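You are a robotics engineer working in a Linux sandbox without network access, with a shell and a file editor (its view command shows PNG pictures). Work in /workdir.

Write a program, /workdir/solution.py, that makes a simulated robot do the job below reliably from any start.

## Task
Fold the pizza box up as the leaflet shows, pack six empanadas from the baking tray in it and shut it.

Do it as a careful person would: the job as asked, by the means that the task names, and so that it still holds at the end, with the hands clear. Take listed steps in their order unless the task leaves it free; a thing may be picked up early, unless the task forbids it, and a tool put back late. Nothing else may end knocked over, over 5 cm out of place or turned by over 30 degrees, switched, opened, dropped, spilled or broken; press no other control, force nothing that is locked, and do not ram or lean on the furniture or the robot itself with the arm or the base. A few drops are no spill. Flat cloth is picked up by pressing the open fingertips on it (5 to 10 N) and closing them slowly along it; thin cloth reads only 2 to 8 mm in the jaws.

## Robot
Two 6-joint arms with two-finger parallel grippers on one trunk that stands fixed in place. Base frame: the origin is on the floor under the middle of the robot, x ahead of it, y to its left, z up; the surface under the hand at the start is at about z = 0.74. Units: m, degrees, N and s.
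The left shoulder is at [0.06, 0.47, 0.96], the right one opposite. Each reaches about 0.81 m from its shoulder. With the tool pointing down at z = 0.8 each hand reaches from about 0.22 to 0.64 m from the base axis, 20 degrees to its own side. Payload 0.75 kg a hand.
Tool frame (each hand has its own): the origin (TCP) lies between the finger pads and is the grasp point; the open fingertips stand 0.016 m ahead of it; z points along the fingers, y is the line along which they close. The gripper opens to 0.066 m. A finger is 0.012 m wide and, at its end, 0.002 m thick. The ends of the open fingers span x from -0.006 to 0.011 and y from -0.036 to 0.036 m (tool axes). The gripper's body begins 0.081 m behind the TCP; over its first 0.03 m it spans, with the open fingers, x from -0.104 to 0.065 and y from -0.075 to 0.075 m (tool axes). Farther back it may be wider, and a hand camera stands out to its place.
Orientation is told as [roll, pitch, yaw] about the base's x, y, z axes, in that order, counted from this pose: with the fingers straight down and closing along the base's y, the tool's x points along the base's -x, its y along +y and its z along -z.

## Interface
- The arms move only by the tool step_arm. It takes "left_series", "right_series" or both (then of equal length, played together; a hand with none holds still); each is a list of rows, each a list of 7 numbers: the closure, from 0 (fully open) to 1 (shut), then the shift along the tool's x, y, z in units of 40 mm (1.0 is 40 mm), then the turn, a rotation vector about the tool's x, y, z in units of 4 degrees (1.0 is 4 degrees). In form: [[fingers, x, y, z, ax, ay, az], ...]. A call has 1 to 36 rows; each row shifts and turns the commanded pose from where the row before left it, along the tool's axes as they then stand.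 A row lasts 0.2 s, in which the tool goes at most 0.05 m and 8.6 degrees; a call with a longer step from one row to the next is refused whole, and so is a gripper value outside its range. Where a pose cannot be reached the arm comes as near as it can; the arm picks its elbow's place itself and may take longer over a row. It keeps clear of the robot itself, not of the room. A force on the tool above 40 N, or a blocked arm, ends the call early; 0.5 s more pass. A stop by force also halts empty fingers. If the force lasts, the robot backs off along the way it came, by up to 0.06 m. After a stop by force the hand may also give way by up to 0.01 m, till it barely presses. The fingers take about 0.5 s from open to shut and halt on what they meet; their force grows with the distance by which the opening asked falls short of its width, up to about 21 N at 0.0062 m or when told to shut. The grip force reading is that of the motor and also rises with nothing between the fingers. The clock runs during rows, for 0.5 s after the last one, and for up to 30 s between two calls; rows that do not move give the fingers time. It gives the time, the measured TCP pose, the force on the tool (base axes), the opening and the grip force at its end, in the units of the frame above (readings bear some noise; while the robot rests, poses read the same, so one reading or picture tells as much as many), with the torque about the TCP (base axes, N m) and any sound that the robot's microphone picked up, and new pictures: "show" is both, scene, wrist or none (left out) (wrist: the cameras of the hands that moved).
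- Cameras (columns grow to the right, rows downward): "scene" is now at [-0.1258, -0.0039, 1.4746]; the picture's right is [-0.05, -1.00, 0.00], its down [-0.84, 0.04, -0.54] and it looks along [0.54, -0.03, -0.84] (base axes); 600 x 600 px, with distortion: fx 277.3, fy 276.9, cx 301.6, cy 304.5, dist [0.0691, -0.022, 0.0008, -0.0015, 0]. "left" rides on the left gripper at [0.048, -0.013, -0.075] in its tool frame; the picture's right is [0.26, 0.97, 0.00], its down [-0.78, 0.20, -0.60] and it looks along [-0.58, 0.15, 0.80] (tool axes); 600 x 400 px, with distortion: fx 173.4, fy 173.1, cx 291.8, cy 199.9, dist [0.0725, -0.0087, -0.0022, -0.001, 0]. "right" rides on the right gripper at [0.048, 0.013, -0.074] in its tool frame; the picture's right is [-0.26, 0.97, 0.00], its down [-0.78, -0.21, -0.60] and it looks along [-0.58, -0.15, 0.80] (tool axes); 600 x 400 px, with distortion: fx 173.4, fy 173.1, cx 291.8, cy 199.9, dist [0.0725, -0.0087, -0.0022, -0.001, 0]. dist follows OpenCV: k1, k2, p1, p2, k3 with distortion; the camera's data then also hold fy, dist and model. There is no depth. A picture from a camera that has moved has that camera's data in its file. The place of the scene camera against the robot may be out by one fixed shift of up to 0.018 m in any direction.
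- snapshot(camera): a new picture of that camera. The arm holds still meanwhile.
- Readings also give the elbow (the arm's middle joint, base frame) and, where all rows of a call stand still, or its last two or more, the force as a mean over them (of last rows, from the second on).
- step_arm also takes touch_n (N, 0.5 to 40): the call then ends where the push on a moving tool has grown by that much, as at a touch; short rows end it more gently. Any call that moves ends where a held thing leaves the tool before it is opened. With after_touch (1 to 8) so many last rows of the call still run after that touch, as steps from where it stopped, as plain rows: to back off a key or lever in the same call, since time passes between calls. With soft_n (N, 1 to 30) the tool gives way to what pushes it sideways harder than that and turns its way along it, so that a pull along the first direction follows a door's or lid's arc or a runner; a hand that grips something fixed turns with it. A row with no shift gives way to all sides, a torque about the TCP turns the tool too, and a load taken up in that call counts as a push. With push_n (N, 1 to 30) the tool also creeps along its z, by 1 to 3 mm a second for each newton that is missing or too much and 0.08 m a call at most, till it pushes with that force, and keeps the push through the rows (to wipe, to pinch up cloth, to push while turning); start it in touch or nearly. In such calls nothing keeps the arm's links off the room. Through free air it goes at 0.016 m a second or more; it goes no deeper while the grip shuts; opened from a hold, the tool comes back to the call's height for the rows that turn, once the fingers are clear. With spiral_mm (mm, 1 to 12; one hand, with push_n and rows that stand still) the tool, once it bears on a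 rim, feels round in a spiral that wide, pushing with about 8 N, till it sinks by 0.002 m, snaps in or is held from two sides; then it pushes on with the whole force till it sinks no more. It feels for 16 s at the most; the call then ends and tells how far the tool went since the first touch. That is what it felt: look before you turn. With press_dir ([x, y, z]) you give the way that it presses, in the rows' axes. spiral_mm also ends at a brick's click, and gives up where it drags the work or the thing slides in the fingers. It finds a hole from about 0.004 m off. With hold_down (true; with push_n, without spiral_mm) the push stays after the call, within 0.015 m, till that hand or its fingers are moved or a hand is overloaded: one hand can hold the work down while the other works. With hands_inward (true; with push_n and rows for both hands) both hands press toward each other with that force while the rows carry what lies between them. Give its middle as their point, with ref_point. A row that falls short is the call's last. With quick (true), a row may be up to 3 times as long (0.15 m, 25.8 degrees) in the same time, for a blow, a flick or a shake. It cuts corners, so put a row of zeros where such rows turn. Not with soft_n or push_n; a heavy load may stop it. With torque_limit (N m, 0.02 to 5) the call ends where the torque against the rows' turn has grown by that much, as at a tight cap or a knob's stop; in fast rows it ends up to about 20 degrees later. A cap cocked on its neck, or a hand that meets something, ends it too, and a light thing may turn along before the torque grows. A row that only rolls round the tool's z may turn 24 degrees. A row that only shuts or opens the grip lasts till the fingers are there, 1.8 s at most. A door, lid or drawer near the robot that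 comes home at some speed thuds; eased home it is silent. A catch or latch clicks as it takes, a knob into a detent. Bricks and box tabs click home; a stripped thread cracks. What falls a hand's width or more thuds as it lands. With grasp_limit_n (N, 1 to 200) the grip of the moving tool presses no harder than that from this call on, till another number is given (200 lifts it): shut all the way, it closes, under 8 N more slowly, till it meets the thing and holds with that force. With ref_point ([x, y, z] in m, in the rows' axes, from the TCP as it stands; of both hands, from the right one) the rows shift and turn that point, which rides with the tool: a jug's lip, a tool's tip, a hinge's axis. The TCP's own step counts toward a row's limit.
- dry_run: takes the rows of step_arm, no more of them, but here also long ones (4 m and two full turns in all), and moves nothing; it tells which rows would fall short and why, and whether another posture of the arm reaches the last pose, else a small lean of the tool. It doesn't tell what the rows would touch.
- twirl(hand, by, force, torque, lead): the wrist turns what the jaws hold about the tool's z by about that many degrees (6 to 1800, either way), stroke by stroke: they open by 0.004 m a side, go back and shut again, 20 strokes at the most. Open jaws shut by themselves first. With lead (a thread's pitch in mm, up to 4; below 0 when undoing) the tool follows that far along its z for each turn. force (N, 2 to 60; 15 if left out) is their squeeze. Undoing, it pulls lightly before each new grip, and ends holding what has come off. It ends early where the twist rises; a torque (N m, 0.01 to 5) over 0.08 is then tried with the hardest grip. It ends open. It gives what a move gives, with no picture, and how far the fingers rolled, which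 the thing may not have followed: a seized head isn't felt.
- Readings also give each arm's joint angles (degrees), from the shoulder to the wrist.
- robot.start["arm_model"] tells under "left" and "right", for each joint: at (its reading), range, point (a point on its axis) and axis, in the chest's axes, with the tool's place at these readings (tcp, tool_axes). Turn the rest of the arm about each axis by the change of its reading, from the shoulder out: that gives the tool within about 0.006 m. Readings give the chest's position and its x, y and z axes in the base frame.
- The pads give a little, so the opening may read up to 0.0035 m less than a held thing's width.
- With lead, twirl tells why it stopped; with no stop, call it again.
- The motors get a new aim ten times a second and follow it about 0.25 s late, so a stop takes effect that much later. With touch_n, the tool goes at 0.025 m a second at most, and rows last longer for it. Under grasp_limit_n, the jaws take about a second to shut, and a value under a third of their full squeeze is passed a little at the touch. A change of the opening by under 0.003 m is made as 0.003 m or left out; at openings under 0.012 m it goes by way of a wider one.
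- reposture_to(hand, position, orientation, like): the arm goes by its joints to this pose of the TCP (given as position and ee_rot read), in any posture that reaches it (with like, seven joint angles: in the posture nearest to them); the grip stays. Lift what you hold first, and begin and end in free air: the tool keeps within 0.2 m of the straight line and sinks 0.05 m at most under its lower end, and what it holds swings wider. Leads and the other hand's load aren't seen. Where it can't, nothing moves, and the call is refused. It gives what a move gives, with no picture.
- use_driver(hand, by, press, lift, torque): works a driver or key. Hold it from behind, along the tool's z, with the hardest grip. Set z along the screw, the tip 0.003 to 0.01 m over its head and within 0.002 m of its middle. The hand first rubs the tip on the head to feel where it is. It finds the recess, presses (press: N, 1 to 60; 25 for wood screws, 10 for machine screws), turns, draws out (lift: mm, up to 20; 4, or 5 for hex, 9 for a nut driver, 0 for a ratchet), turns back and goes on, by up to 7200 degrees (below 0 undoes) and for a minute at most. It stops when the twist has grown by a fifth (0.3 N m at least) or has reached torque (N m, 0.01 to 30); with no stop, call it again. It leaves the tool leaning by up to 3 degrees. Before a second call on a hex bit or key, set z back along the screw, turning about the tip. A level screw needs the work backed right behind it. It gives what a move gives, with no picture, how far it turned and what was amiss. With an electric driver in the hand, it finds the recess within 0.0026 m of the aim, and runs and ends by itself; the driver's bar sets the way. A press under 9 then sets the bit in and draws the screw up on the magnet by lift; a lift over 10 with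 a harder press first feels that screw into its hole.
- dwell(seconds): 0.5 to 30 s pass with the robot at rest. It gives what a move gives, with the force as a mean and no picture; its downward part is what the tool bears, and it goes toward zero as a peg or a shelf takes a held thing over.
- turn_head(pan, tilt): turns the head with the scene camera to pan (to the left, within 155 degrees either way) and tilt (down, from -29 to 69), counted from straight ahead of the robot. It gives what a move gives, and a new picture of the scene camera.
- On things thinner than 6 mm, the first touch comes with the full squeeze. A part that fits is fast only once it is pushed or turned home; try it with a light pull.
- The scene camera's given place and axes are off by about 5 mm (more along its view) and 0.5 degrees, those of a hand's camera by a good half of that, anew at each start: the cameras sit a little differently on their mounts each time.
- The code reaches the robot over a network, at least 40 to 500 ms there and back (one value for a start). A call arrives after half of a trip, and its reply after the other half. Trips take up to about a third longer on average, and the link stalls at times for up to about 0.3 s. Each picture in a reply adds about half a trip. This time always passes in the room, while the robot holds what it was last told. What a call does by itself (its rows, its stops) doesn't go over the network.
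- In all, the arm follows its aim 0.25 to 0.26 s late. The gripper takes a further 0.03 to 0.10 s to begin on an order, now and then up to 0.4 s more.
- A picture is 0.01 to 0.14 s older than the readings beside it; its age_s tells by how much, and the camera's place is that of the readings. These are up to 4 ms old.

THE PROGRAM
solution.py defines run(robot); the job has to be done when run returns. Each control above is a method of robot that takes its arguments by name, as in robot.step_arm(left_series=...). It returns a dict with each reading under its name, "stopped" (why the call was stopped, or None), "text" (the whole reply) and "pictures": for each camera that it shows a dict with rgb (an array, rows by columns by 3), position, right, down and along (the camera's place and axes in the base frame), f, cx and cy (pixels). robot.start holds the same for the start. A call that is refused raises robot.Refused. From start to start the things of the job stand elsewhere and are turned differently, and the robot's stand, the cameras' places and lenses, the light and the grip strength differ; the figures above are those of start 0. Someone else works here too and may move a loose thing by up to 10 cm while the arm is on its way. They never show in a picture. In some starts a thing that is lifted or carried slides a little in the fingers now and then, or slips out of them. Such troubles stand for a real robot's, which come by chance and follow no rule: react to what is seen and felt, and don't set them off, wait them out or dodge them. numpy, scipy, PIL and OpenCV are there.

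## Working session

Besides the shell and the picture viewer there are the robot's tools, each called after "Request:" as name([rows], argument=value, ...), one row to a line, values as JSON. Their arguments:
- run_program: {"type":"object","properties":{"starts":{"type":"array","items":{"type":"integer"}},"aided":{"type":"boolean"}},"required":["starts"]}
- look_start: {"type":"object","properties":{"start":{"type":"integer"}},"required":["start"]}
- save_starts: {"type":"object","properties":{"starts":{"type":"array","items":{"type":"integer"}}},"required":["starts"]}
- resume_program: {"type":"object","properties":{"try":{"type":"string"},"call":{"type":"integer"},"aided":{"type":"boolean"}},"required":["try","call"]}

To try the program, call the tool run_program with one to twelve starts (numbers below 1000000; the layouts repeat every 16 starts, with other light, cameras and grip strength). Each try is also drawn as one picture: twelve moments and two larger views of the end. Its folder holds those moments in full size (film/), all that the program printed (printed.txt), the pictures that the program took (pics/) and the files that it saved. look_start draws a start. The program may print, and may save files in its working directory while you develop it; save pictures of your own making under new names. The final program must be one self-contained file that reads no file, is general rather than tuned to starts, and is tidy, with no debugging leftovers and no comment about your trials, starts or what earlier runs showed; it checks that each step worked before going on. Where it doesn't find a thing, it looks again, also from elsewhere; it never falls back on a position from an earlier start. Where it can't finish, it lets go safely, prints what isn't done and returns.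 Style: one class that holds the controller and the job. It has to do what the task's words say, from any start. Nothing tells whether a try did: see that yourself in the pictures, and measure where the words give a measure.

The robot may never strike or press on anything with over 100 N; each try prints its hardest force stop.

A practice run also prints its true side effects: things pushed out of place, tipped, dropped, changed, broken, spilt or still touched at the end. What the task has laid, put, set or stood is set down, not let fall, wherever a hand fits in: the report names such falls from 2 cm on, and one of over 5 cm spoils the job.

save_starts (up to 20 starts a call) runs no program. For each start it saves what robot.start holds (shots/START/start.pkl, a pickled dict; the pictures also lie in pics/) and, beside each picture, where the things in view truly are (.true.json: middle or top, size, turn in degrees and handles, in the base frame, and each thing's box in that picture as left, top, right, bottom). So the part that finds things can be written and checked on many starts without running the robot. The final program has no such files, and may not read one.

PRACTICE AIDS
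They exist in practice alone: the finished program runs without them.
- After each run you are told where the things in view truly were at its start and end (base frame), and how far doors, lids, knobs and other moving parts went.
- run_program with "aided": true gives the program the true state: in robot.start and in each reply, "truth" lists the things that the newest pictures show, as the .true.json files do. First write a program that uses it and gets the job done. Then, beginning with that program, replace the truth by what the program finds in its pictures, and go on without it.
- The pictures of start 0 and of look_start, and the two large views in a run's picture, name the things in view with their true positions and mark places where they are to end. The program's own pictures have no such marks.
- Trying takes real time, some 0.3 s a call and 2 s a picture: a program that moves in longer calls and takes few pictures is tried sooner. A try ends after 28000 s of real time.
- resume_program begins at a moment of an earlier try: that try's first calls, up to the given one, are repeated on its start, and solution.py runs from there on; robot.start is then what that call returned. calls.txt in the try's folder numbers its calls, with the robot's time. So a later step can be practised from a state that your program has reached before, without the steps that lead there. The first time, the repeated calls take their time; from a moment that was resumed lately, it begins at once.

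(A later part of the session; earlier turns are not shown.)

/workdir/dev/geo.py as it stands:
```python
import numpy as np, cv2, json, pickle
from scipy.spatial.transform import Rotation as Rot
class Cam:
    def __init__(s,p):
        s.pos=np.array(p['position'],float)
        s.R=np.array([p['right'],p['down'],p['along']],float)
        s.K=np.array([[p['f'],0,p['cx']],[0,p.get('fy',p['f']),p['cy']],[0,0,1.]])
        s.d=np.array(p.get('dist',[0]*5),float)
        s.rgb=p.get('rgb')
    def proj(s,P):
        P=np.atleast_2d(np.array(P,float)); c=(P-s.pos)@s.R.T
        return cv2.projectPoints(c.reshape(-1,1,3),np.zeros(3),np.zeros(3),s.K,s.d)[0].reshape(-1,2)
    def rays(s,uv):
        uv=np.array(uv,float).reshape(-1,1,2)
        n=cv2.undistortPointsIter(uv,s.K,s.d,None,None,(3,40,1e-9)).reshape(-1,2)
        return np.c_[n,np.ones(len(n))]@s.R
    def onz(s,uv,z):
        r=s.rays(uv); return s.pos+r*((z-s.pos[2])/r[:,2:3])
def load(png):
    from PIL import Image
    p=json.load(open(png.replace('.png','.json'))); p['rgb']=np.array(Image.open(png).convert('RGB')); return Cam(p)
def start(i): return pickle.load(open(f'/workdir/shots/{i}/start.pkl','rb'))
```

View /workdir/pics/a.png

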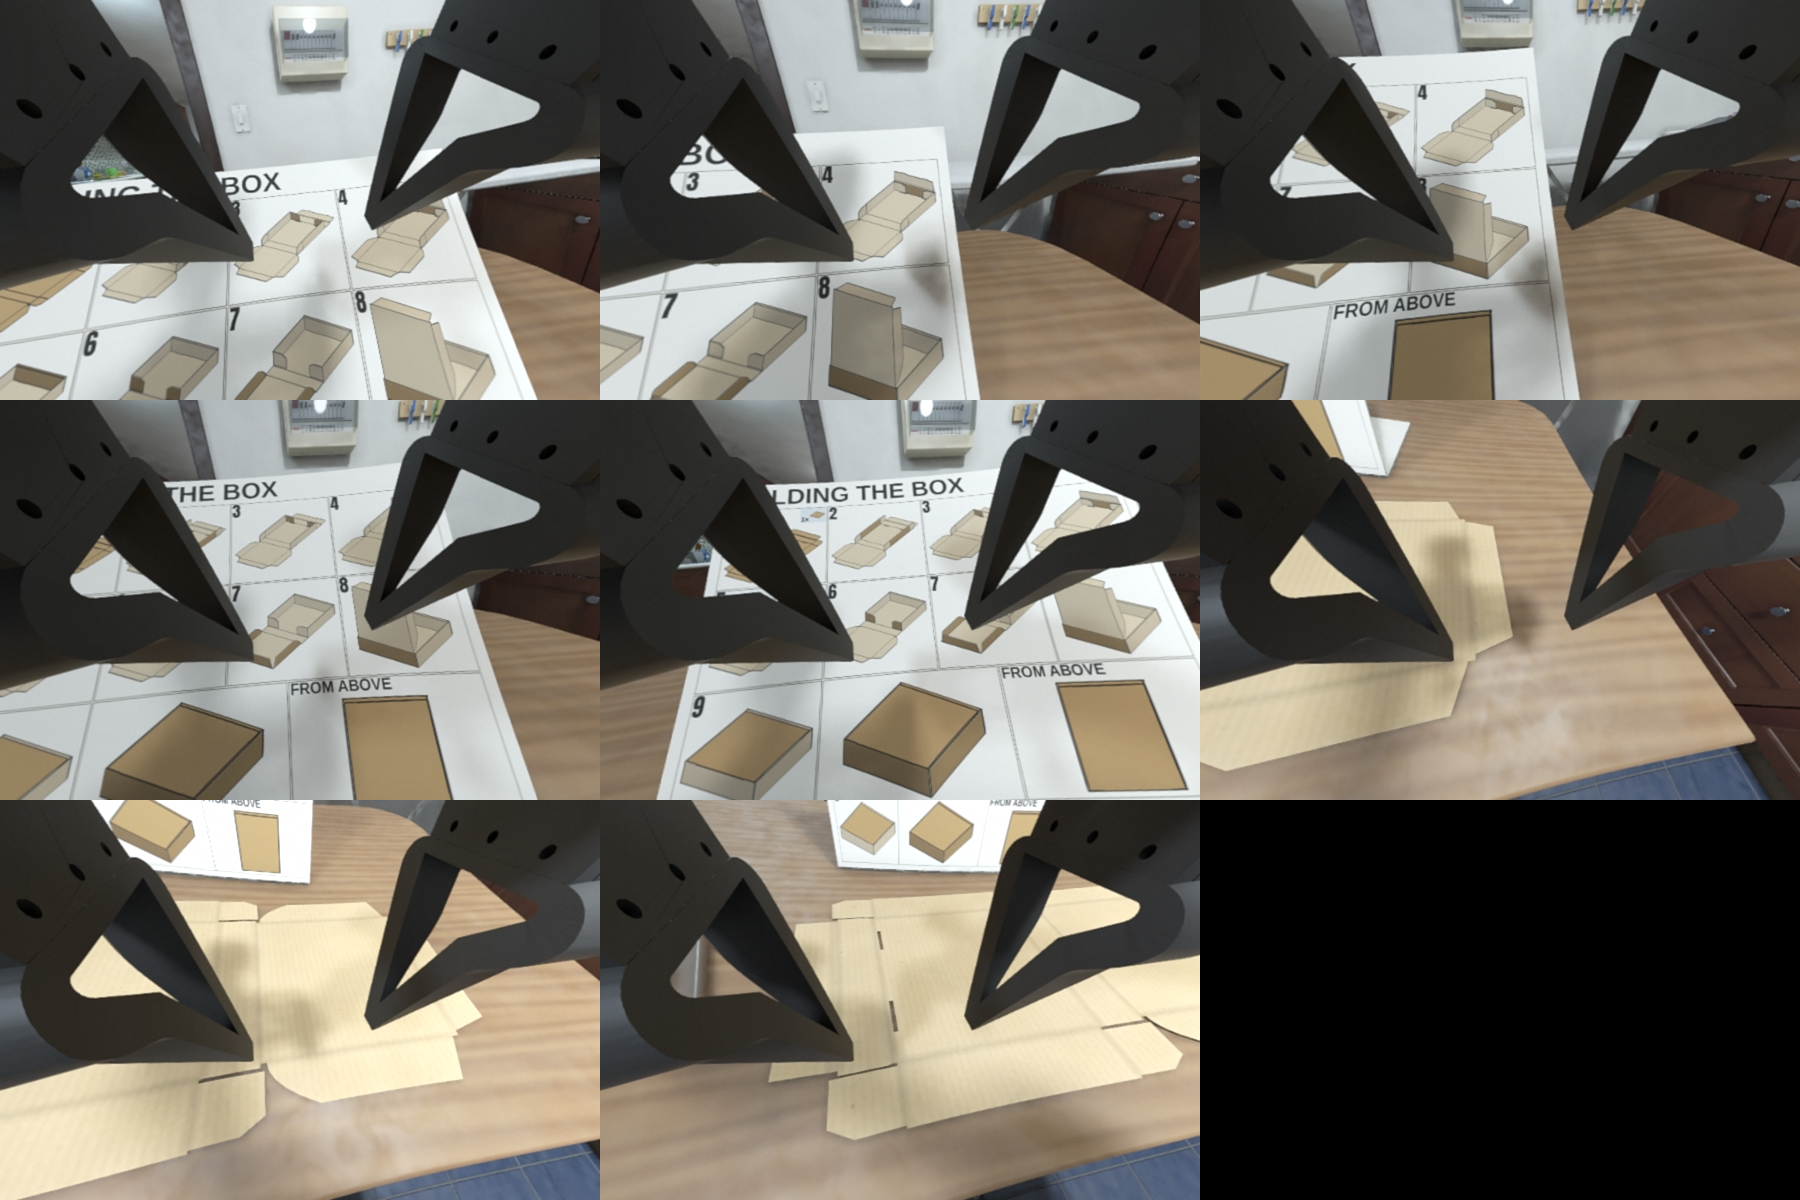

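View /workdir/pics/b.png

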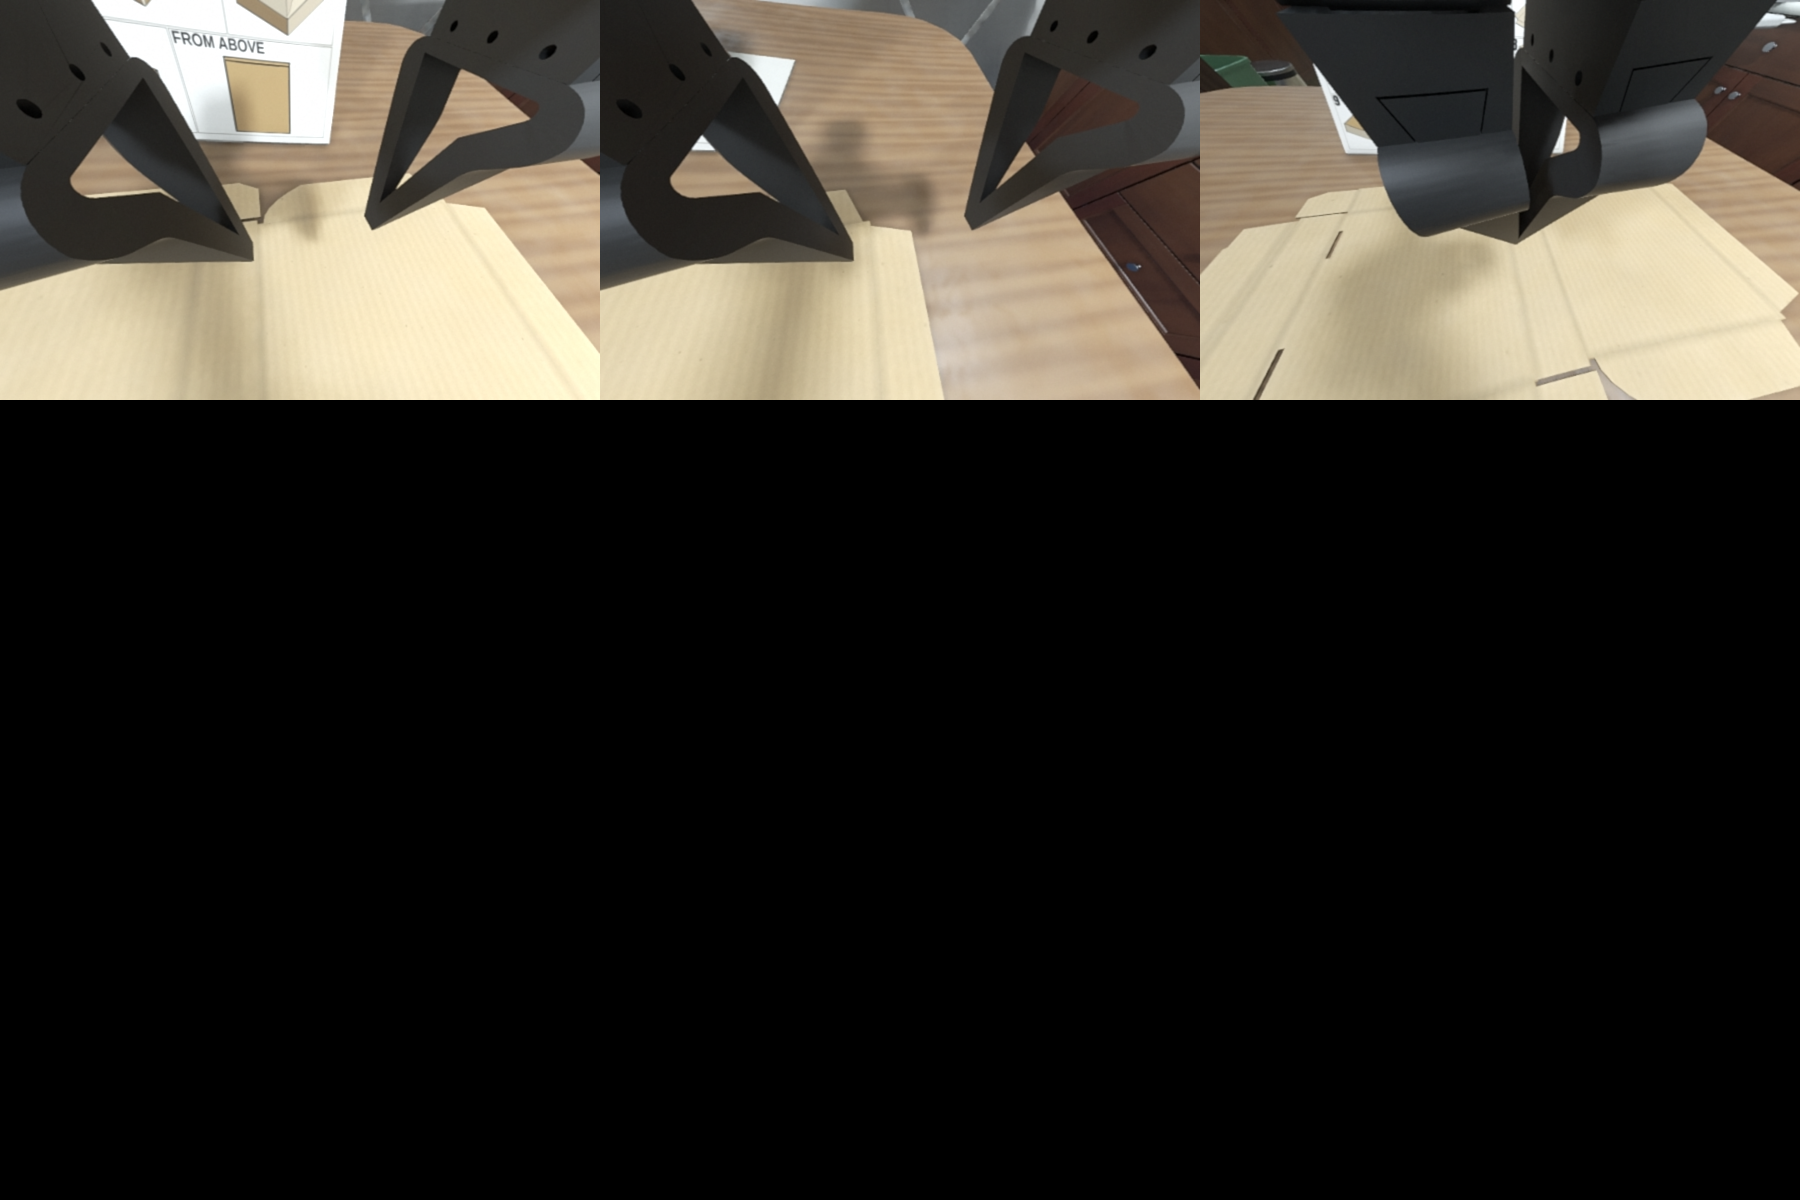

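View /workdir/runs/004_start0/film.png

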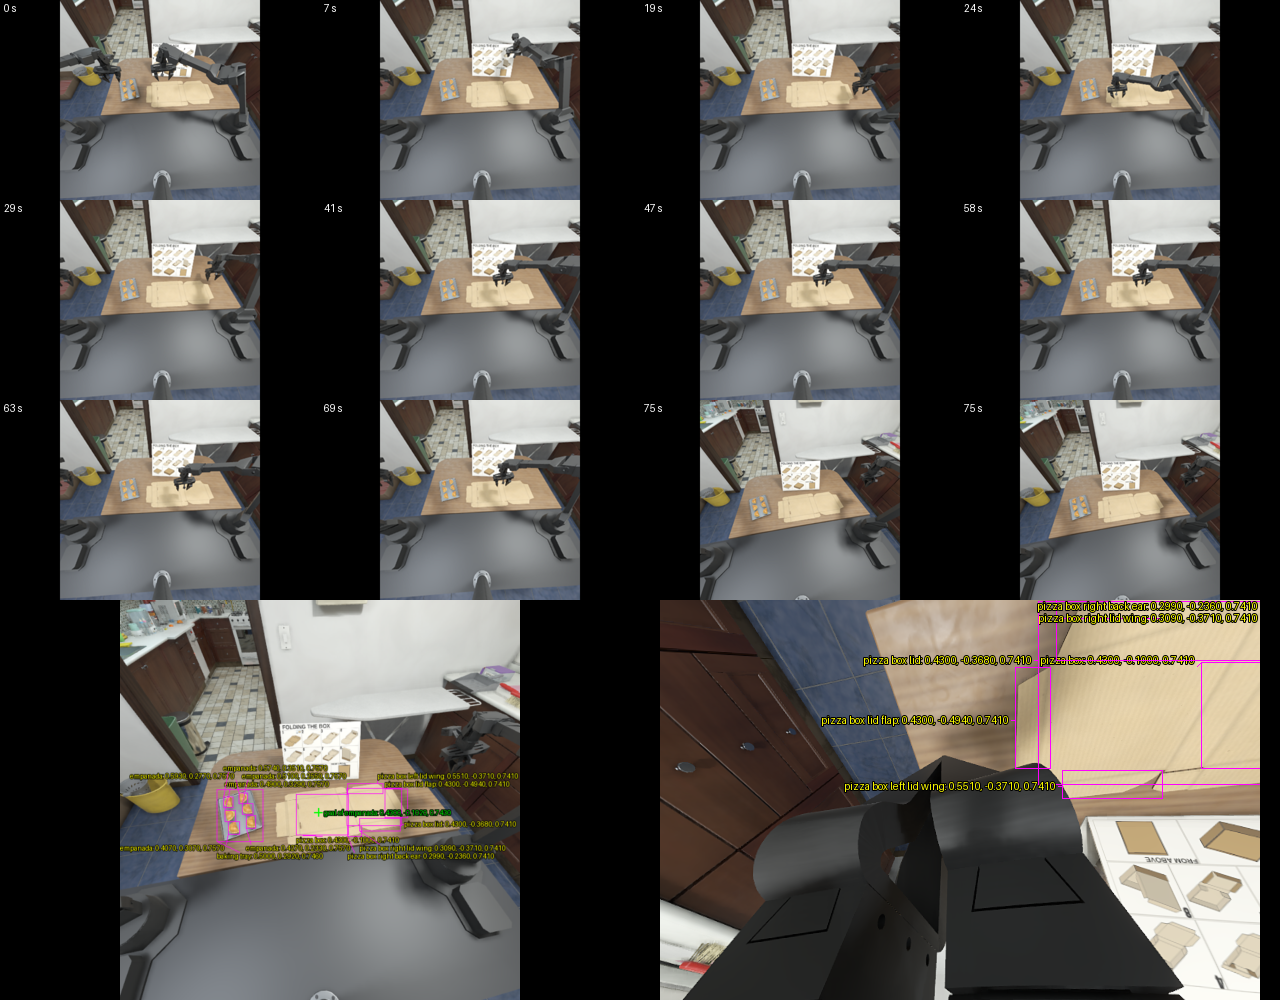

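```bash
cd /workdir/dev; ls ../runs/004_start0/pics | tail -8; python3 -c "
from PIL import Image
print(Image.open('../runs/004_start0/film/00_0s.png').size)"; ls ../runs/004_start0/film
```

```text
030_right.json
030_right.png
073_right.json
073_right.png
073_scene.json
073_scene.png
075_scene.json
075_scene.png
(640, 400)
00_0s.png
01_7s.png
02_19s.png
03_24s.png
04_29s.png
05_41s.png
06_47s.png
07_58s.png
08_63s.png
09_69s.png
10_75s.png
11_75s.png
```

```bash
cd /workdir/dev; cat >> geo.py <<'E'
def ortho(c,x0,x1,y0,y1,z,res=0.001):
    xs=np.arange(x1,x0,-res); ys=np.arange(y1,y0,-res)
    X,Y=np.meshgrid(xs,ys,indexing='ij')
    P=np.c_[X.ravel(),Y.ravel(),np.full(X.size,z)]
    q=(P-c.pos)@c.R.T
    ok=q[:,2]>0.01
    x=q[:,0]/np.maximum(q[:,2],1e-3);y=q[:,1]/np.maximum(q[:,2],1e-3);r2=x*x+y*y
    k1,k2,p1,p2,k3=c.d
    g=1+k1*r2+k2*r2*r2
    u=c.K[0,0]*(x*g+2*p1*x*y+p2*(r2+2*x*x))+c.K[0,2];v=c.K[1,1]*(y*g+p1*(r2+2*y*y)+2*p2*x*y)+c.K[1,2]
    u[~ok|(r2>5)]=-10
    return cv2.remap(c.rgb,u.reshape(X.shape).astype('f'),v.reshape(X.shape).astype('f'),cv2.INTER_CUBIC)
E
python3 -c "
from geo import *
from PIL import Image
d='../runs/004_start0/pics/'
ims=[ortho(load(d+f),0.2,0.66,-0.6,0.2,0.743) for f in ['075_scene.png','000_right.png','025_right.png','022_right.png','020_right.png','073_right.png']]
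for im in ims:
    for x in (0.274,0.324,0.536,0.586): cv2.line(im,(0,int((0.66-x)*1000)),(800,int((0.66-x)*1000)),(255,0,0),1)
    for y in (0.115,0.011,-0.212,-0.514): cv2.line(im,(int((0.2-y)*1000),0),(int((0.2-y)*1000),460),(255,0,0),1)
Image.fromarray(np.vstack([np.hstack(ims[i:i+2]) for i in (0,2,4)])).save('../pics/a.png')
"
```

```text
(no output)
```

View /workdir/pics/a.png

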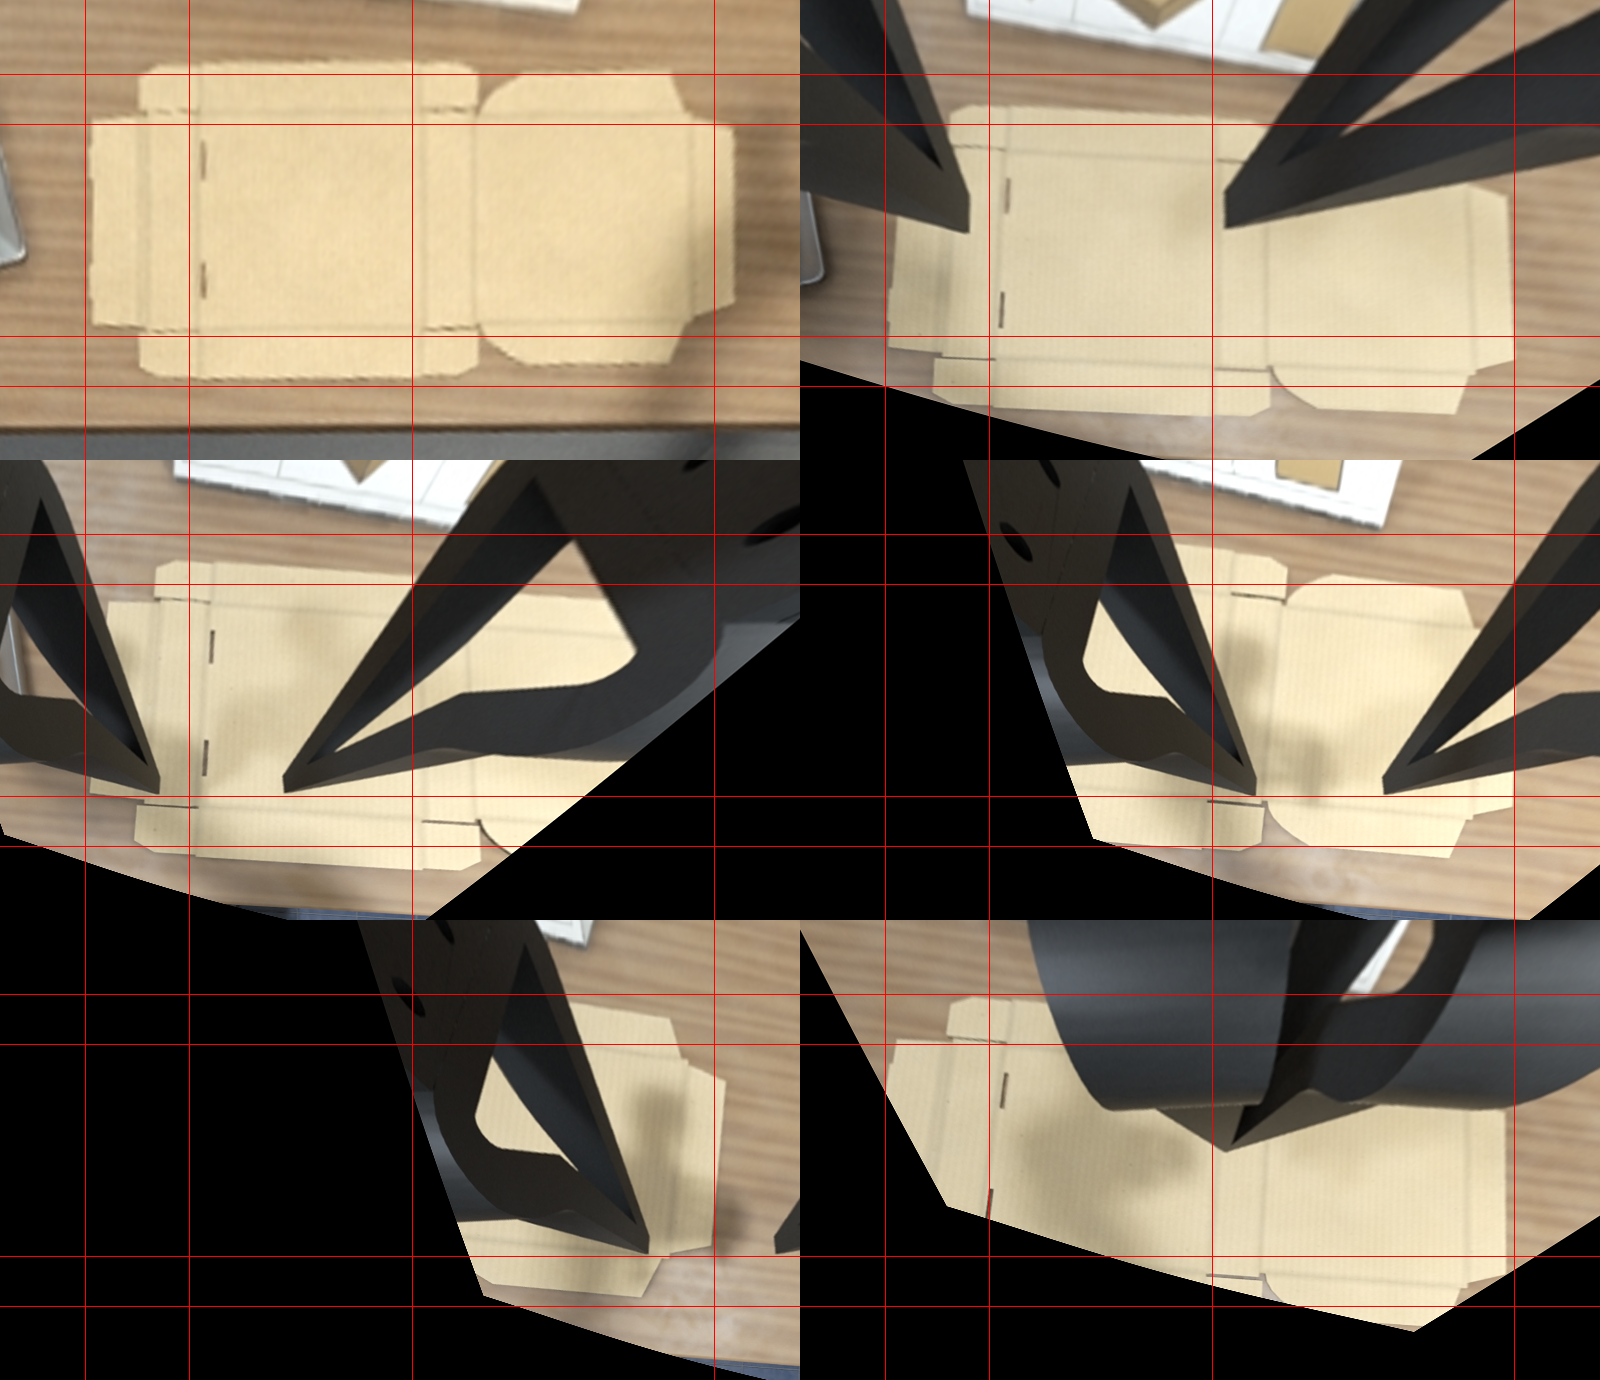

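```bash
cd /workdir/dev; cat > kin.py <<'E'
import numpy as np
from scipy.spatial.transform import Rotation as Rot
R0=np.diag([-1.,1,-1])
def Rx(a): c,s=np.cos(a),np.sin(a); return np.array([[1,0,0],[0,c,-s],[0,s,c]])
def Ry(a): c,s=np.cos(a),np.sin(a); return np.array([[c,0,s],[0,1,0],[-s,0,c]])
def Rz(a): c,s=np.cos(a),np.sin(a); return np.array([[c,-s,0],[s,c,0],[0,0,1]])
def toR(e): return Rot.from_euler('xyz',e,degrees=True).as_matrix()@R0
def toE(R): return Rot.from_matrix(R@R0).as_euler('xyz',degrees=True)
SG={'left':-1,'right':1}
UP=np.array([0.06,0,0.3]); FORE=0.3; HAND=0.1996
TOOL=np.array([[0,0,1],[0,1,0],[-1,0,0.]])
def q6(h,ang):
    a=np.radians(ang); s=SG[h]
    return np.array([s*a[0],a[1],a[3]-np.pi/2,s*a[4],a[5],s*a[6]])
def ang7(h,q):
    s=SG[h]; return np.degrees([s*q[0],q[1],0,q[2]+np.pi/2,s*q[3],q[4],s*q[5]])
def frames(h,q):
    S=np.array([0.06,-0.47*SG[h],0.96])
    A=Rz(q[0]);B=A@Ry(q[1]);E=S+B@UP;C=B@Ry(q[2]);W=E+C[:,0]*FORE;D=C@Rx(q[3]);F=D@Ry(q[4]);G=F@Rx(q[5])
    P=W+F[:,0]*HAND
    pts=np.array([S,S,E,W,W,W]);ax=np.array([A[:,2],A[:,1],B[:,1],C[:,0],D[:,1],F[:,0]])
    return P,G@TOOL,pts,ax
def fk(h,q): return frames(h,q)[:2]
def ik(h,p,R,flip=False):
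    S=np.array([0.06,-0.47*SG[h],0.96]); W=p-R[:,2]*HAND; d=W-S
    q0=np.arctan2(d[1],d[0]); r=np.hypot(d[0],d[1]); L=np.hypot(r,d[2]); a=np.linalg.norm(UP)
    if L>a+FORE-1e-4: return None
    al=np.arccos((a*a+L*L-FORE**2)/(2*a*L)); el=np.arctan2(d[2],r)+al
    q1=np.arctan2(UP[2],UP[0])-el
    er,ez=a*np.cos(el),a*np.sin(el)
    q2=-np.arctan2(d[2]-ez,r-er)-q1
    M=(Rz(q0)@Ry(q1+q2)).T@R@TOOL.T
    q4=np.arccos(np.clip(M[0,0],-1,1)); q3=np.arctan2(M[1,0],-M[2,0]); q5=np.arctan2(M[0,1],M[0,2])
    if flip:
        q4=-q4;q3=(q3+2*np.pi)%(2*np.pi)-np.pi;q5=(q5+2*np.pi)%(2*np.pi)-np.pi
    return np.array([q0,q1,q2,q3,q4,q5])
if __name__=='__main__':
    from geo import start
    for i in (0,1,5):
        s=start(i)
        for h in SG:
            q=q6(h,s['arm_model'][h]['at']); p,R=fk(h,q)
            print(p.round(4),s[h+'_position'],toE(R).round(1),s[h+'_ee_rot'],ang7(h,ik(h,p,R)).round(1))
    import re
    for l in open('../runs/004_start0/printed.txt'):
        if l.startswith('['):
            v=[eval(x) for x in re.findall(r'\[[^\]]*\]',l)]
            h='left' if v[0][1]>0.3 else 'right'
            q=ik(h,np.array(v[0]),toR(v[1]))
            print(v[0],v[1],(np.array(v[4])-ang7(h,q)).round(1),(fk(h,q6(h,v[4]))[0]-v[2]).round(4))
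E
python3 kin.py
```

```text
[0.3647 0.3075 0.9948] [0.3644, 0.3078, 0.9948] [ 0.5  1.  -0.2] [0.5, 0.9, -0.1] [ 28.1  -0.6   0.  103.4  -0.   78.4  27.9]
[ 0.3481 -0.05    1.0169] [0.348, -0.0503, 1.0171] [-1.1  0.9  0.5] [-1.1, 0.8, 0.4] [55.5 33.9  0.  48.3  0.1 99.2 55.1]
[0.3339 0.7089 1.0505] [0.3338, 0.7084, 1.0504] [-0.9  1.2  0.1] [-0.9, 1.1, 0.1] [-41.1   1.7   0.   89.9  -0.1  90.  -41. ]
[ 0.3781 -0.1765  0.9687] [0.3779, -0.1767, 0.9688] [-0.9  1.   0.3] [-0.9, 0.9, 0.2] [42.7 16.7  0.  85.2 -0.  79.4 42.4]
[0.4134 0.38   0.9996] [0.413, 0.38, 0.9995] [ 0.2  1.1 -0.1] [0.2, 1.1, 0.0] [14.2  2.7  0.  98.3  0.1 80.1 14.1]
[0.2873 0.0063 1.0438] [0.2872, 0.0061, 1.0439] [-1.2  0.7  0.5] [-1.2, 0.6, 0.5] [6.450e+01 4.530e+01 0.000e+00 2.220e+01 1.000e-01 1.139e+02 6.400e+01]
[0.35, 0.6, 1.0] [0, 0, 0] [0.2 1.2 0.  0.  0.  0.2 0.2] [0.0001 0.0003 0.0002]
[0.7, -0.24, 0.99] [0, -35, 0] [-0.6  0.9  0.   1.7  0.1 -0.5  0.7] [ 0.0003 -0.0007 -0.0006]
[0.7, -0.34, 0.99] [0, -35, 0] [0.1 2.4 0.  0.3 0.  0.6 0.2] [-0.      0.0003 -0.0003]
[0.665, -0.34, 0.91] [0, -35, 0] [-0.1  2.4  0.  -0.2 -0.1  0.6  0. ] [-0.     -0.0002 -0.0011]
[0.665, -0.24, 0.91] [0, -35, 0] [ 0.4  0.6  0.   1.2  0.5 -0.1 -0.5] [ 0.0001  0.0003 -0.    ]
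[0.665, -0.14, 0.91] [0, -35, 0] [-0.   1.   0.   0.6  0.4  0.4 -0.7] [ 0.0002  0.     -0.0008]
[0.4, -0.2, 0.95] [0, 0, 0] [-0.3  1.6  0.   0.  -0.1 -0.2 -0.3] [0.     0.0008 0.0002]
[0.33, -0.5, 0.85] [0, 10, 0] [ 0.3  1.1  0.  -0.1  0.1  0.1  0.3] [0.0001 0.0001 0.0001]
[0.33, -0.3, 0.85] [0, 10, 0] [-0.2  0.3  0.   0.8 -0.2 -0.1 -0.5] [0.0008 0.0003 0.0002]
[0.33, 0.0, 0.85] [0, 10, 0] [-0.1  0.4  0.   1.5 -0.  -0.6 -0.2] [ 0.0005 -0.     -0.0001]
[0.5, -0.3, 0.85] [0, 10, 0] [-0.   2.1  0.  -0.1 -0.2  0.1  0.3] [ 0.      0.0004 -0.0004]
[0.5, -0.5, 0.85] [0, 10, 0] [-0.1  1.9  0.  -0.2 -0.   0.   0.3] [ 0.0009 -0.      0.0003]
[0.4, -0.2, 0.9] [0, 0, 0] [ 0.   1.9  0.  -0.4 -0.1  0.4 -0.2] [ 0.0009 -0.      0.    ]
[0.35, -0.6, 1.0] [0, 0, 0] [ 0.2  1.3  0.  -0.1  0.  -0.   0.3] [ 0.0005 -0.0001  0.    ]
```

```bash
cd /workdir/dev; sed -n '/^if __name__/q;p' kin.py > base0.py; cat >> base0.py <<'E'
import pickle
class B:
    def __init__(s,robot):
        s.robot=robot; s.r=robot.start; s.cmd={}; s.grip={'left':0,'right':0}; s.log=[]
        for h in SG: s.cmd[h]=s.pose(h)
    def pose(s,h): return np.array(s.r[h+'_position']),toR(s.r[h+'_ee_rot'])
    def q(s,h): return q6(h,s.r[h+'_joint angles'])
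    def repo(s,h,p,R):
        s.r=s.robot.reposture_to(hand=h,position=list(map(float,p)),orientation=list(map(float,toE(R))),like=list(map(float,ang7(h,ik(h,np.array(p),R)))))
        s.cmd[h]=(np.array(p,float),R)
    def rows(s,h,poses,g):
        p,R=s.cmd[h]; out=[]
        for p2,R2 in poses:
            out.append([g]+list(R.T@(p2-p)/0.04)+list(np.degrees(Rot.from_matrix(R.T@R2).as_rotvec())/4)); p,R=p2,R2
        s.cmd[h]=(p,R); return [[float(x) for x in r] for r in out]
    def line(s,h,p,R,step=0.03,turn=7):
        p0,Ra=s.cmd[h]; p=np.array(p,float); rv=Rot.from_matrix(Ra.T@R).as_rotvec()
        n=int(max(1,np.ceil(np.linalg.norm(p-p0)/step),np.ceil(np.degrees(np.linalg.norm(rv))/turn)))
        return [(p0+(p-p0)*t,Ra@Rot.from_rotvec(rv*t).as_matrix()) for t in np.arange(1,n+1)/n]
    def play(s,h,poses,g=None,**k):
        if g is not None: s.grip[h]=g
        for i in range(0,len(poses),36):
            s.r=s.robot.step_arm(**{h+'_series':s.rows(h,poses[i:i+36],s.grip[h])},**k)
            if s.r['stopped']: print('STOP',s.r['stopped'])
        return s.r
E
cat base0.py > ../solution.py; cat >> ../solution.py <<'E'
def run(robot):
    b=B(robot); rng=np.random.default_rng(int(robot.start['pictures']['scene']['f']))
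    box=[t for t in robot.start['truth'] if t['name']=='pizza box'][0]; c=np.array(box['centre'])
    data=[]
    b.repo('left',[0.33,0.55,1.0],R0); b.repo('right',[0.33,-0.55,1.0],R0)
    sc=robot.snapshot(camera='scene')['pictures']['scene']
    for h in ('right','left'):
        b.repo(h,[0.38,-0.2 if h=='right' else 0.12,0.92],R0)
        n=0
        while n<50:
            if n%3==0:
                p=c+[rng.uniform(-0.1,0.13),rng.uniform(-0.35,0.12) if h=='right' else rng.uniform(-0.05,0.2),rng.uniform(0.08,0.16)]
                R=Rot.from_rotvec([rng.uniform(-.6,.6),rng.uniform(-.6,.4),0]).as_matrix()@Rz(rng.uniform(-1.6,1.6))@R0
            else:
                p=b.cmd[h][0]+rng.uniform(-0.025,0.025,3); R=Rot.from_rotvec(rng.uniform(-.1,.1,3)).as_matrix()@b.cmd[h][1]
                if p[2]<0.815: continue
            path=b.line(h,p,R); qs=[ik(h,*x) for x in [b.cmd[h]]+path]
            if any(q is None or q[4]<0.4 or q[4]>2 or q[2]<-1.1 or abs(q[5])>2.9 or q[1]>1.15 for q in qs) or min((pp-RR[:,2]*0.12)[0] for pp,RR in path)<0.31: continue
            r=b.play(h,path,show='wrist' if n%3==2 else 'none'); n+=1
            data.append(dict(h=h,qs=qs,q=b.q(h),pose=b.pose(h),cmd=b.cmd[h],F=r[h+'_wrist_force'],T=r[h+'_torque'],pic=r['pictures'].get(h),stopped=r['stopped']))
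        b.repo(h,[0.33,-0.55*SG[h],1.0],R0)
    pickle.dump(dict(data=data,box=box,scene=sc),open('cal.pkl','wb'))
E
```

```text
(no output)
```

Request:
run_program(starts=[0,12,3], aided=true)

```text
start 0: the program ran to its end; ended at 206 s after 107 calls; force stops 0; side effects: none; picture: runs/005_start0/film.png
truly, at the start (base frame, m): pizza box middle [0.43, -0.1, 0.741], turned -180.0 degrees; empanada middle [0.49, 0.329, 0.757], turned -161.0 degrees; pizza box inside top [0.43, -0.102, 0.743], turned -180.0 degrees; empanada middle [0.427, 0.233, 0.757], turned 10.0 degrees; empanada middle [0.407, 0.307, 0.757], turned 21.0 degrees; empanada middle [0.51, 0.255, 0.757], turned 18.0 degrees; empanada middle [0.593, 0.277, 0.757], turned -168.0 degrees; empanada middle [0.574, 0.351, 0.757], turned 8.0 degrees; pizza box right side middle [0.299, -0.1, 0.741], turned to 0.0 degrees (shut 90.0, open 0.0); baking tray middle [0.5, 0.292, 0.746], turned -75.0 degrees; pizza box right front ear middle [0.299, 0.037, 0.741], turned to -0.0 degrees (shut 90.0, open 0.0); pizza box front wall middle [0.43, 0.036, 0.741], turned to -0.0 degrees (shut 90.0, open 0.0); pizza box wall top middle [0.43, 0.064, 0.741], turned to 0.0 degrees (shut 90.0, open 0.0); pizza box inner wall middle [0.43, 0.091, 0.741], turned to 0.0 degrees (shut 90.0, open 0.0); pizza box right back ear middle [0.299, -0.236, 0.741], turned to 0.0 degrees (shut 90.0, open 0.0); pizza box back wall middle [0.43, -0.237, 0.741], turned to -0.0 degrees (shut 90.0, open 0.0)
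truly, at the end (base frame, m): pizza box middle [0.43, -0.1, 0.741], turned -180.0 degrees; empanada middle [0.49, 0.329, 0.757], turned -161.0 degrees; pizza box inside top [0.43, -0.102, 0.743], turned -180.0 degrees; empanada middle [0.427, 0.233, 0.757], turned 10.0 degrees; empanada middle [0.407, 0.307, 0.757], turned 21.0 degrees; empanada middle [0.51, 0.255, 0.757], turned 18.0 degrees; empanada middle [0.593, 0.277, 0.757], turned -168.0 degrees; empanada middle [0.574, 0.351, 0.757], turned 8.0 degrees; pizza box lid flap middle [0.43, -0.494, 0.741], turned to 0.0 degrees (shut 90.0, open 0.0); pizza box right lid wing middle [0.309, -0.371, 0.741], turned to 0.0 degrees (shut 90.0, open 0.0); pizza box lid middle [0.43, -0.368, 0.741], turned to 0.0 degrees (shut 90.0, open 0.0); pizza box left lid wing middle [0.551, -0.371, 0.741], turned to 0.0 degrees (shut 90.0, open 0.0); baking tray middle [0.5, 0.292, 0.746], turned -75.0 degrees; pizza box right back ear middle [0.299, -0.236, 0.741], turned to 0.0 degrees (shut 90.0, open 0.0); pizza box back wall middle [0.43, -0.237, 0.741], turned to -0.0 degrees (shut 90.0, open 0.0)
truly, parts that move: pizza box right side turns from 90 (shut) to 0 (open) degrees: 0 at the start, 0 to 0 on the way, 0 at the end; pizza box right front ear turns from 90 (shut) to 0 (open) degrees: -0 at the start, -0 to -0 on the way, -0 at the end; pizza box front wall turns from 90 (shut) to 0 (open) degrees: -0 at the start, -0 to -0 on the way, -0 at the end; pizza box wall top turns from 90 (shut) to 0 (open) degrees: 0 at the start, 0 to 0 on the way, 0 at the end; pizza box inner wall turns from 90 (shut) to 0 (open) degrees: 0 at the start, 0 to 0 on the way, 0 at the end; pizza box right back ear turns from 90 (shut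) to 0 (open) degrees: 0 at the start, 0 to 0 on the way, 0 at the end; pizza box back wall turns from 90 (shut) to 0 (open) degrees: -0 at the start, -0 to -0 on the way, -0 at the end; pizza box left side turns from 90 (shut) to 0 (open) degrees: 0 at the start, 0 to 0 on the way, 0 at the end

start 12: the program ran to its end; ended at 163 s after 107 calls; force stops 0; side effects: none; picture: runs/005_start12/film.png
truly, at the start (base frame, m): pizza box middle [0.43, -0.1, 0.741], turned -180.0 degrees; empanada middle [0.446, 0.317, 0.757], turned -175.0 degrees; pizza box inside top [0.43, -0.102, 0.743], turned -180.0 degrees; empanada middle [0.448, 0.241, 0.757], turned 6.0 degrees; empanada middle [0.534, 0.244, 0.757], turned -172.0 degrees; empanada middle [0.363, 0.238, 0.757], turned 175.0 degrees; empanada middle [0.36, 0.314, 0.757], turned -1.0 degrees; empanada middle [0.532, 0.32, 0.757], turned 177.0 degrees; pizza box right front ear middle [0.299, 0.037, 0.741], turned to -0.0 degrees (shut 90.0, open 0.0); pizza box right side middle [0.299, -0.1, 0.741], turned to 0.0 degrees (shut 90.0, open 0.0); pizza box front wall middle [0.43, 0.036, 0.741], turned to -0.0 degrees (shut 90.0, open 0.0); pizza box wall top middle [0.43, 0.064, 0.741], turned to 0.0 degrees (shut 90.0, open 0.0); pizza box inner wall middle [0.43, 0.091, 0.741], turned to 0.0 degrees (shut 90.0, open 0.0); pizza box right back ear middle [0.299, -0.236, 0.741], turned to 0.0 degrees (shut 90.0, open 0.0); baking tray middle [0.447, 0.279, 0.746], turned 92.0 degrees; pizza box back wall middle [0.43, -0.237, 0.741], turned to -0.0 degrees (shut 90.0, open 0.0)
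truly, at the end (base frame, m): pizza box middle [0.43, -0.1, 0.741], turned -180.0 degrees; empanada middle [0.446, 0.317, 0.757], turned -175.0 degrees; pizza box inside top [0.43, -0.102, 0.743], turned -180.0 degrees; empanada middle [0.448, 0.241, 0.757], turned 6.0 degrees; empanada middle [0.534, 0.244, 0.757], turned -172.0 degrees; empanada middle [0.363, 0.238, 0.757], turned 175.0 degrees; empanada middle [0.36, 0.314, 0.757], turned -1.0 degrees; empanada middle [0.532, 0.32, 0.757], turned 177.0 degrees; pizza box lid flap middle [0.43, -0.494, 0.741], turned to 0.0 degrees (shut 90.0, open 0.0); pizza box right lid wing middle [0.309, -0.371, 0.741], turned to 0.0 degrees (shut 90.0, open 0.0); pizza box lid middle [0.43, -0.368, 0.741], turned to 0.0 degrees (shut 90.0, open 0.0); baking tray middle [0.447, 0.279, 0.746], turned 92.0 degrees; pizza box left lid wing middle [0.551, -0.371, 0.741], turned to 0.0 degrees (shut 90.0, open 0.0); pizza box right back ear middle [0.299, -0.236, 0.741], turned to 0.0 degrees (shut 90.0, open 0.0); pizza box back wall middle [0.43, -0.237, 0.741], turned to -0.0 degrees (shut 90.0, open 0.0)
truly, parts that move: pizza box right front ear turns from 90 (shut) to 0 (open) degrees: -0 at the start, -0 to -0 on the way, -0 at the end; pizza box right side turns from 90 (shut) to 0 (open) degrees: 0 at the start, 0 to 0 on the way, 0 at the end; pizza box front wall turns from 90 (shut) to 0 (open) degrees: -0 at the start, -0 to -0 on the way, -0 at the end; pizza box wall top turns from 90 (shut) to 0 (open) degrees: 0 at the start, 0 to 0 on the way, 0 at the end; pizza box inner wall turns from 90 (shut) to 0 (open) degrees: 0 at the start, 0 to 0 on the way, 0 at the end; pizza box right back ear turns from 90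 (shut) to 0 (open) degrees: 0 at the start, 0 to 0 on the way, 0 at the end; pizza box back wall turns from 90 (shut) to 0 (open) degrees: -0 at the start, -0 to -0 on the way, -0 at the end; pizza box left front ear turns from 90 (shut) to 0 (open) degrees: -0 at the start, -0 to -0 on the way, -0 at the end

start 3: the program ran to its end; ended at 159 s after 107 calls; force stops 0; side effects: none; picture: runs/005_start3/film.png
truly, at the start (base frame, m): pizza box middle [0.38, -0.05, 0.741], turned -180.0 degrees; empanada middle [0.501, 0.237, 0.757], turned -179.0 degrees; pizza box inside top [0.38, -0.052, 0.743], turned -180.0 degrees; empanada middle [0.416, 0.245, 0.757], turned -1.0 degrees; empanada middle [0.337, 0.328, 0.757], turned -8.0 degrees; empanada middle [0.33, 0.252, 0.757], turned 168.0 degrees; empanada middle [0.422, 0.32, 0.757], turned 178.0 degrees; empanada middle [0.508, 0.313, 0.757], turned 170.0 degrees; baking tray middle [0.419, 0.282, 0.746], turned 85.0 degrees; pizza box right side middle [0.249, -0.05, 0.741], turned to 0.0 degrees (shut 90.0, open 0.0); pizza box right front ear middle [0.249, 0.087, 0.741], turned to -0.0 degrees (shut 90.0, open 0.0); pizza box front wall middle [0.38, 0.086, 0.741], turned to -0.0 degrees (shut 90.0, open 0.0); pizza box wall top middle [0.38, 0.114, 0.741], turned to 0.0 degrees (shut 90.0, open 0.0); pizza box right back ear middle [0.249, -0.186, 0.741], turned to 0.0 degrees (shut 90.0, open 0.0); pizza box inner wall middle [0.38, 0.141, 0.741], turned to 0.0 degrees (shut 90.0, open 0.0); pizza box back wall middle [0.38, -0.187, 0.741], turned to -0.0 degrees (shut 90.0, open 0.0)
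truly, at the end (base frame, m): pizza box middle [0.38, -0.05, 0.741], turned -180.0 degrees; empanada middle [0.501, 0.237, 0.757], turned -179.0 degrees; pizza box inside top [0.38, -0.052, 0.743], turned -180.0 degrees; empanada middle [0.416, 0.245, 0.757], turned -1.0 degrees; empanada middle [0.337, 0.328, 0.757], turned -8.0 degrees; empanada middle [0.33, 0.252, 0.757], turned 168.0 degrees; empanada middle [0.422, 0.32, 0.757], turned 178.0 degrees; empanada middle [0.508, 0.313, 0.757], turned 170.0 degrees; pizza box lid flap middle [0.38, -0.444, 0.741], turned to 0.0 degrees (shut 90.0, open 0.0); pizza box lid middle [0.38, -0.318, 0.741], turned to 0.0 degrees (shut 90.0, open 0.0); pizza box right lid wing middle [0.259, -0.321, 0.741], turned to 0.0 degrees (shut 90.0, open 0.0); baking tray middle [0.419, 0.282, 0.746], turned 85.0 degrees; pizza box left lid wing middle [0.501, -0.321, 0.741], turned to 0.0 degrees (shut 90.0, open 0.0); pizza box back wall middle [0.38, -0.187, 0.741], turned to -0.0 degrees (shut 90.0, open 0.0); pizza box right back ear middle [0.249, -0.186, 0.741], turned to 0.0 degrees (shut 90.0, open 0.0)
truly, parts that move: pizza box right side turns from 90 (shut) to 0 (open) degrees: 0 at the start, 0 to 0 on the way, 0 at the end; pizza box right front ear turns from 90 (shut) to 0 (open) degrees: -0 at the start, -0 to -0 on the way, -0 at the end; pizza box front wall turns from 90 (shut) to 0 (open) degrees: -0 at the start, -0 to -0 on the way, -0 at the end; pizza box wall top turns from 90 (shut) to 0 (open) degrees: 0 at the start, 0 to 0 on the way, 0 at the end; pizza box right back ear turns from 90 (shut) to 0 (open) degrees: 0 at the start, 0 to 0 on the way, 0 at the end; pizza box inner wall turns from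 90 (shut) to 0 (open) degrees: 0 at the start, 0 to 0 on the way, 0 at the end; pizza box back wall turns from 90 (shut) to 0 (open) degrees: -0 at the start, -0 to -0 on the way, -0 at the end; pizza box lid flap turns from 90 (shut) to 0 (open) degrees: 0 at the start, 0 to 0 on the way, 0 at the end
```

```bash
cd /workdir/dev; cat > fitsag.py <<'E'
import pickle,numpy as np
from kin import *
np.set_printoptions(precision=3,suppress=True,linewidth=160)
def grav(h,q):
    P,R,pts,ax=frames(h,q); S,E,W=pts[1],pts[2],pts[3]
    g=np.array([0,0,-1.])
    def t(pt,upto): return np.array([np.cross(pt-pts[j],g)@ax[j] if j<upto else 0 for j in range(6)])
    return np.array([t(E,2),t(W,3),t(P,6)]).T
for st in (0,12,3):
  D=pickle.load(open(f'../runs/005_start{st}/cal.pkl','rb'))['data']
  for h in SG:
    d=[x for x in D if x['h']==h]
    err=np.degrees(np.array([x['q']-x['qs'][-1] for x in d]))
    G=np.array([grav(h,x['qs'][-1]) for x in d])
    out=[]
    for j in range(6):
        best=None
        for f in np.arange(0.02,1.5,0.02):
            # play operator
            s=[];e=0
            for x in d:
                for a,b in zip(x['qs'][:-1],x['qs'][1:]): e=np.clip(e-np.degrees(b[j]-a[j]),-f,f)
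                s.append(e)
            A=G[:,j,:][:,np.abs(G[:,j,:]).max(0)>1e-6]
            y=err[:,j]-s
            c=np.linalg.lstsq(A,y,rcond=None)[0] if A.shape[1] else np.zeros(0)
            r=np.std(y-A@c)
            if best is None or r<best[0]: best=(r,f,c)
        out.append(f'j{j} sd{err[:,j].std():.2f}->{best[0]:.2f} f{best[1]:.2f} {best[2]}')
    print(st,h,' | '.join(out))
E
python3 fitsag.py
```

```text
0 left j0 sd0.25->0.14 f0.22 [] | j1 sd0.90->0.31 f0.88 [-4.738  6.523 -1.884] | j2 sd0.87->0.60 f0.62 [-1.175  3.728] | j3 sd0.39->0.25 f0.24 [2.084] | j4 sd0.47->0.40 f0.26 [-3.587] | j5 sd0.53->0.32 f0.42 []
0 right j0 sd0.24->0.13 f0.20 [] | j1 sd0.67->0.31 f0.66 [-1.31   1.984  0.511] | j2 sd0.79->0.46 f0.58 [2.165 0.702] | j3 sd0.35->0.23 f0.18 [2.283] | j4 sd0.43->0.37 f0.20 [1.991] | j5 sd0.42->0.26 f0.34 []
12 left j0 sd0.31->0.13 f0.28 [] | j1 sd0.86->0.17 f0.92 [0.614 1.912 0.296] | j2 sd0.64->0.36 f0.60 [-1.501  2.565] | j3 sd0.41->0.21 f0.24 [3.144] | j4 sd0.38->0.26 f0.24 [2.551] | j5 sd0.42->0.27 f0.32 []
12 right j0 sd0.30->0.17 f0.26 [] | j1 sd0.77->0.26 f0.78 [ 0.836  2.879 -0.888] | j2 sd0.74->0.36 f0.60 [0.662 1.652] | j3 sd0.47->0.25 f0.30 [2.889] | j4 sd0.35->0.26 f0.24 [1.207] | j5 sd0.56->0.32 f0.46 []
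3 left j0 sd0.26->0.15 f0.22 [] | j1 sd0.70->0.20 f0.74 [ 4.134 -0.494  0.988] | j2 sd0.59->0.36 f0.46 [0.839 1.042] | j3 sd0.44->0.26 f0.32 [1.039] | j4 sd0.35->0.31 f0.16 [0.379] | j5 sd0.57->0.35 f0.46 []
3 right j0 sd0.32->0.15 f0.30 [] | j1 sd0.75->0.28 f0.78 [1.691 0.338 1.316] | j2 sd0.74->0.53 f0.48 [ 2.985 -1.351] | j3 sd0.54->0.33 f0.36 [4.17] | j4 sd0.48->0.39 f0.20 [3.198] | j5 sd0.56->0.39 f0.40 []
```

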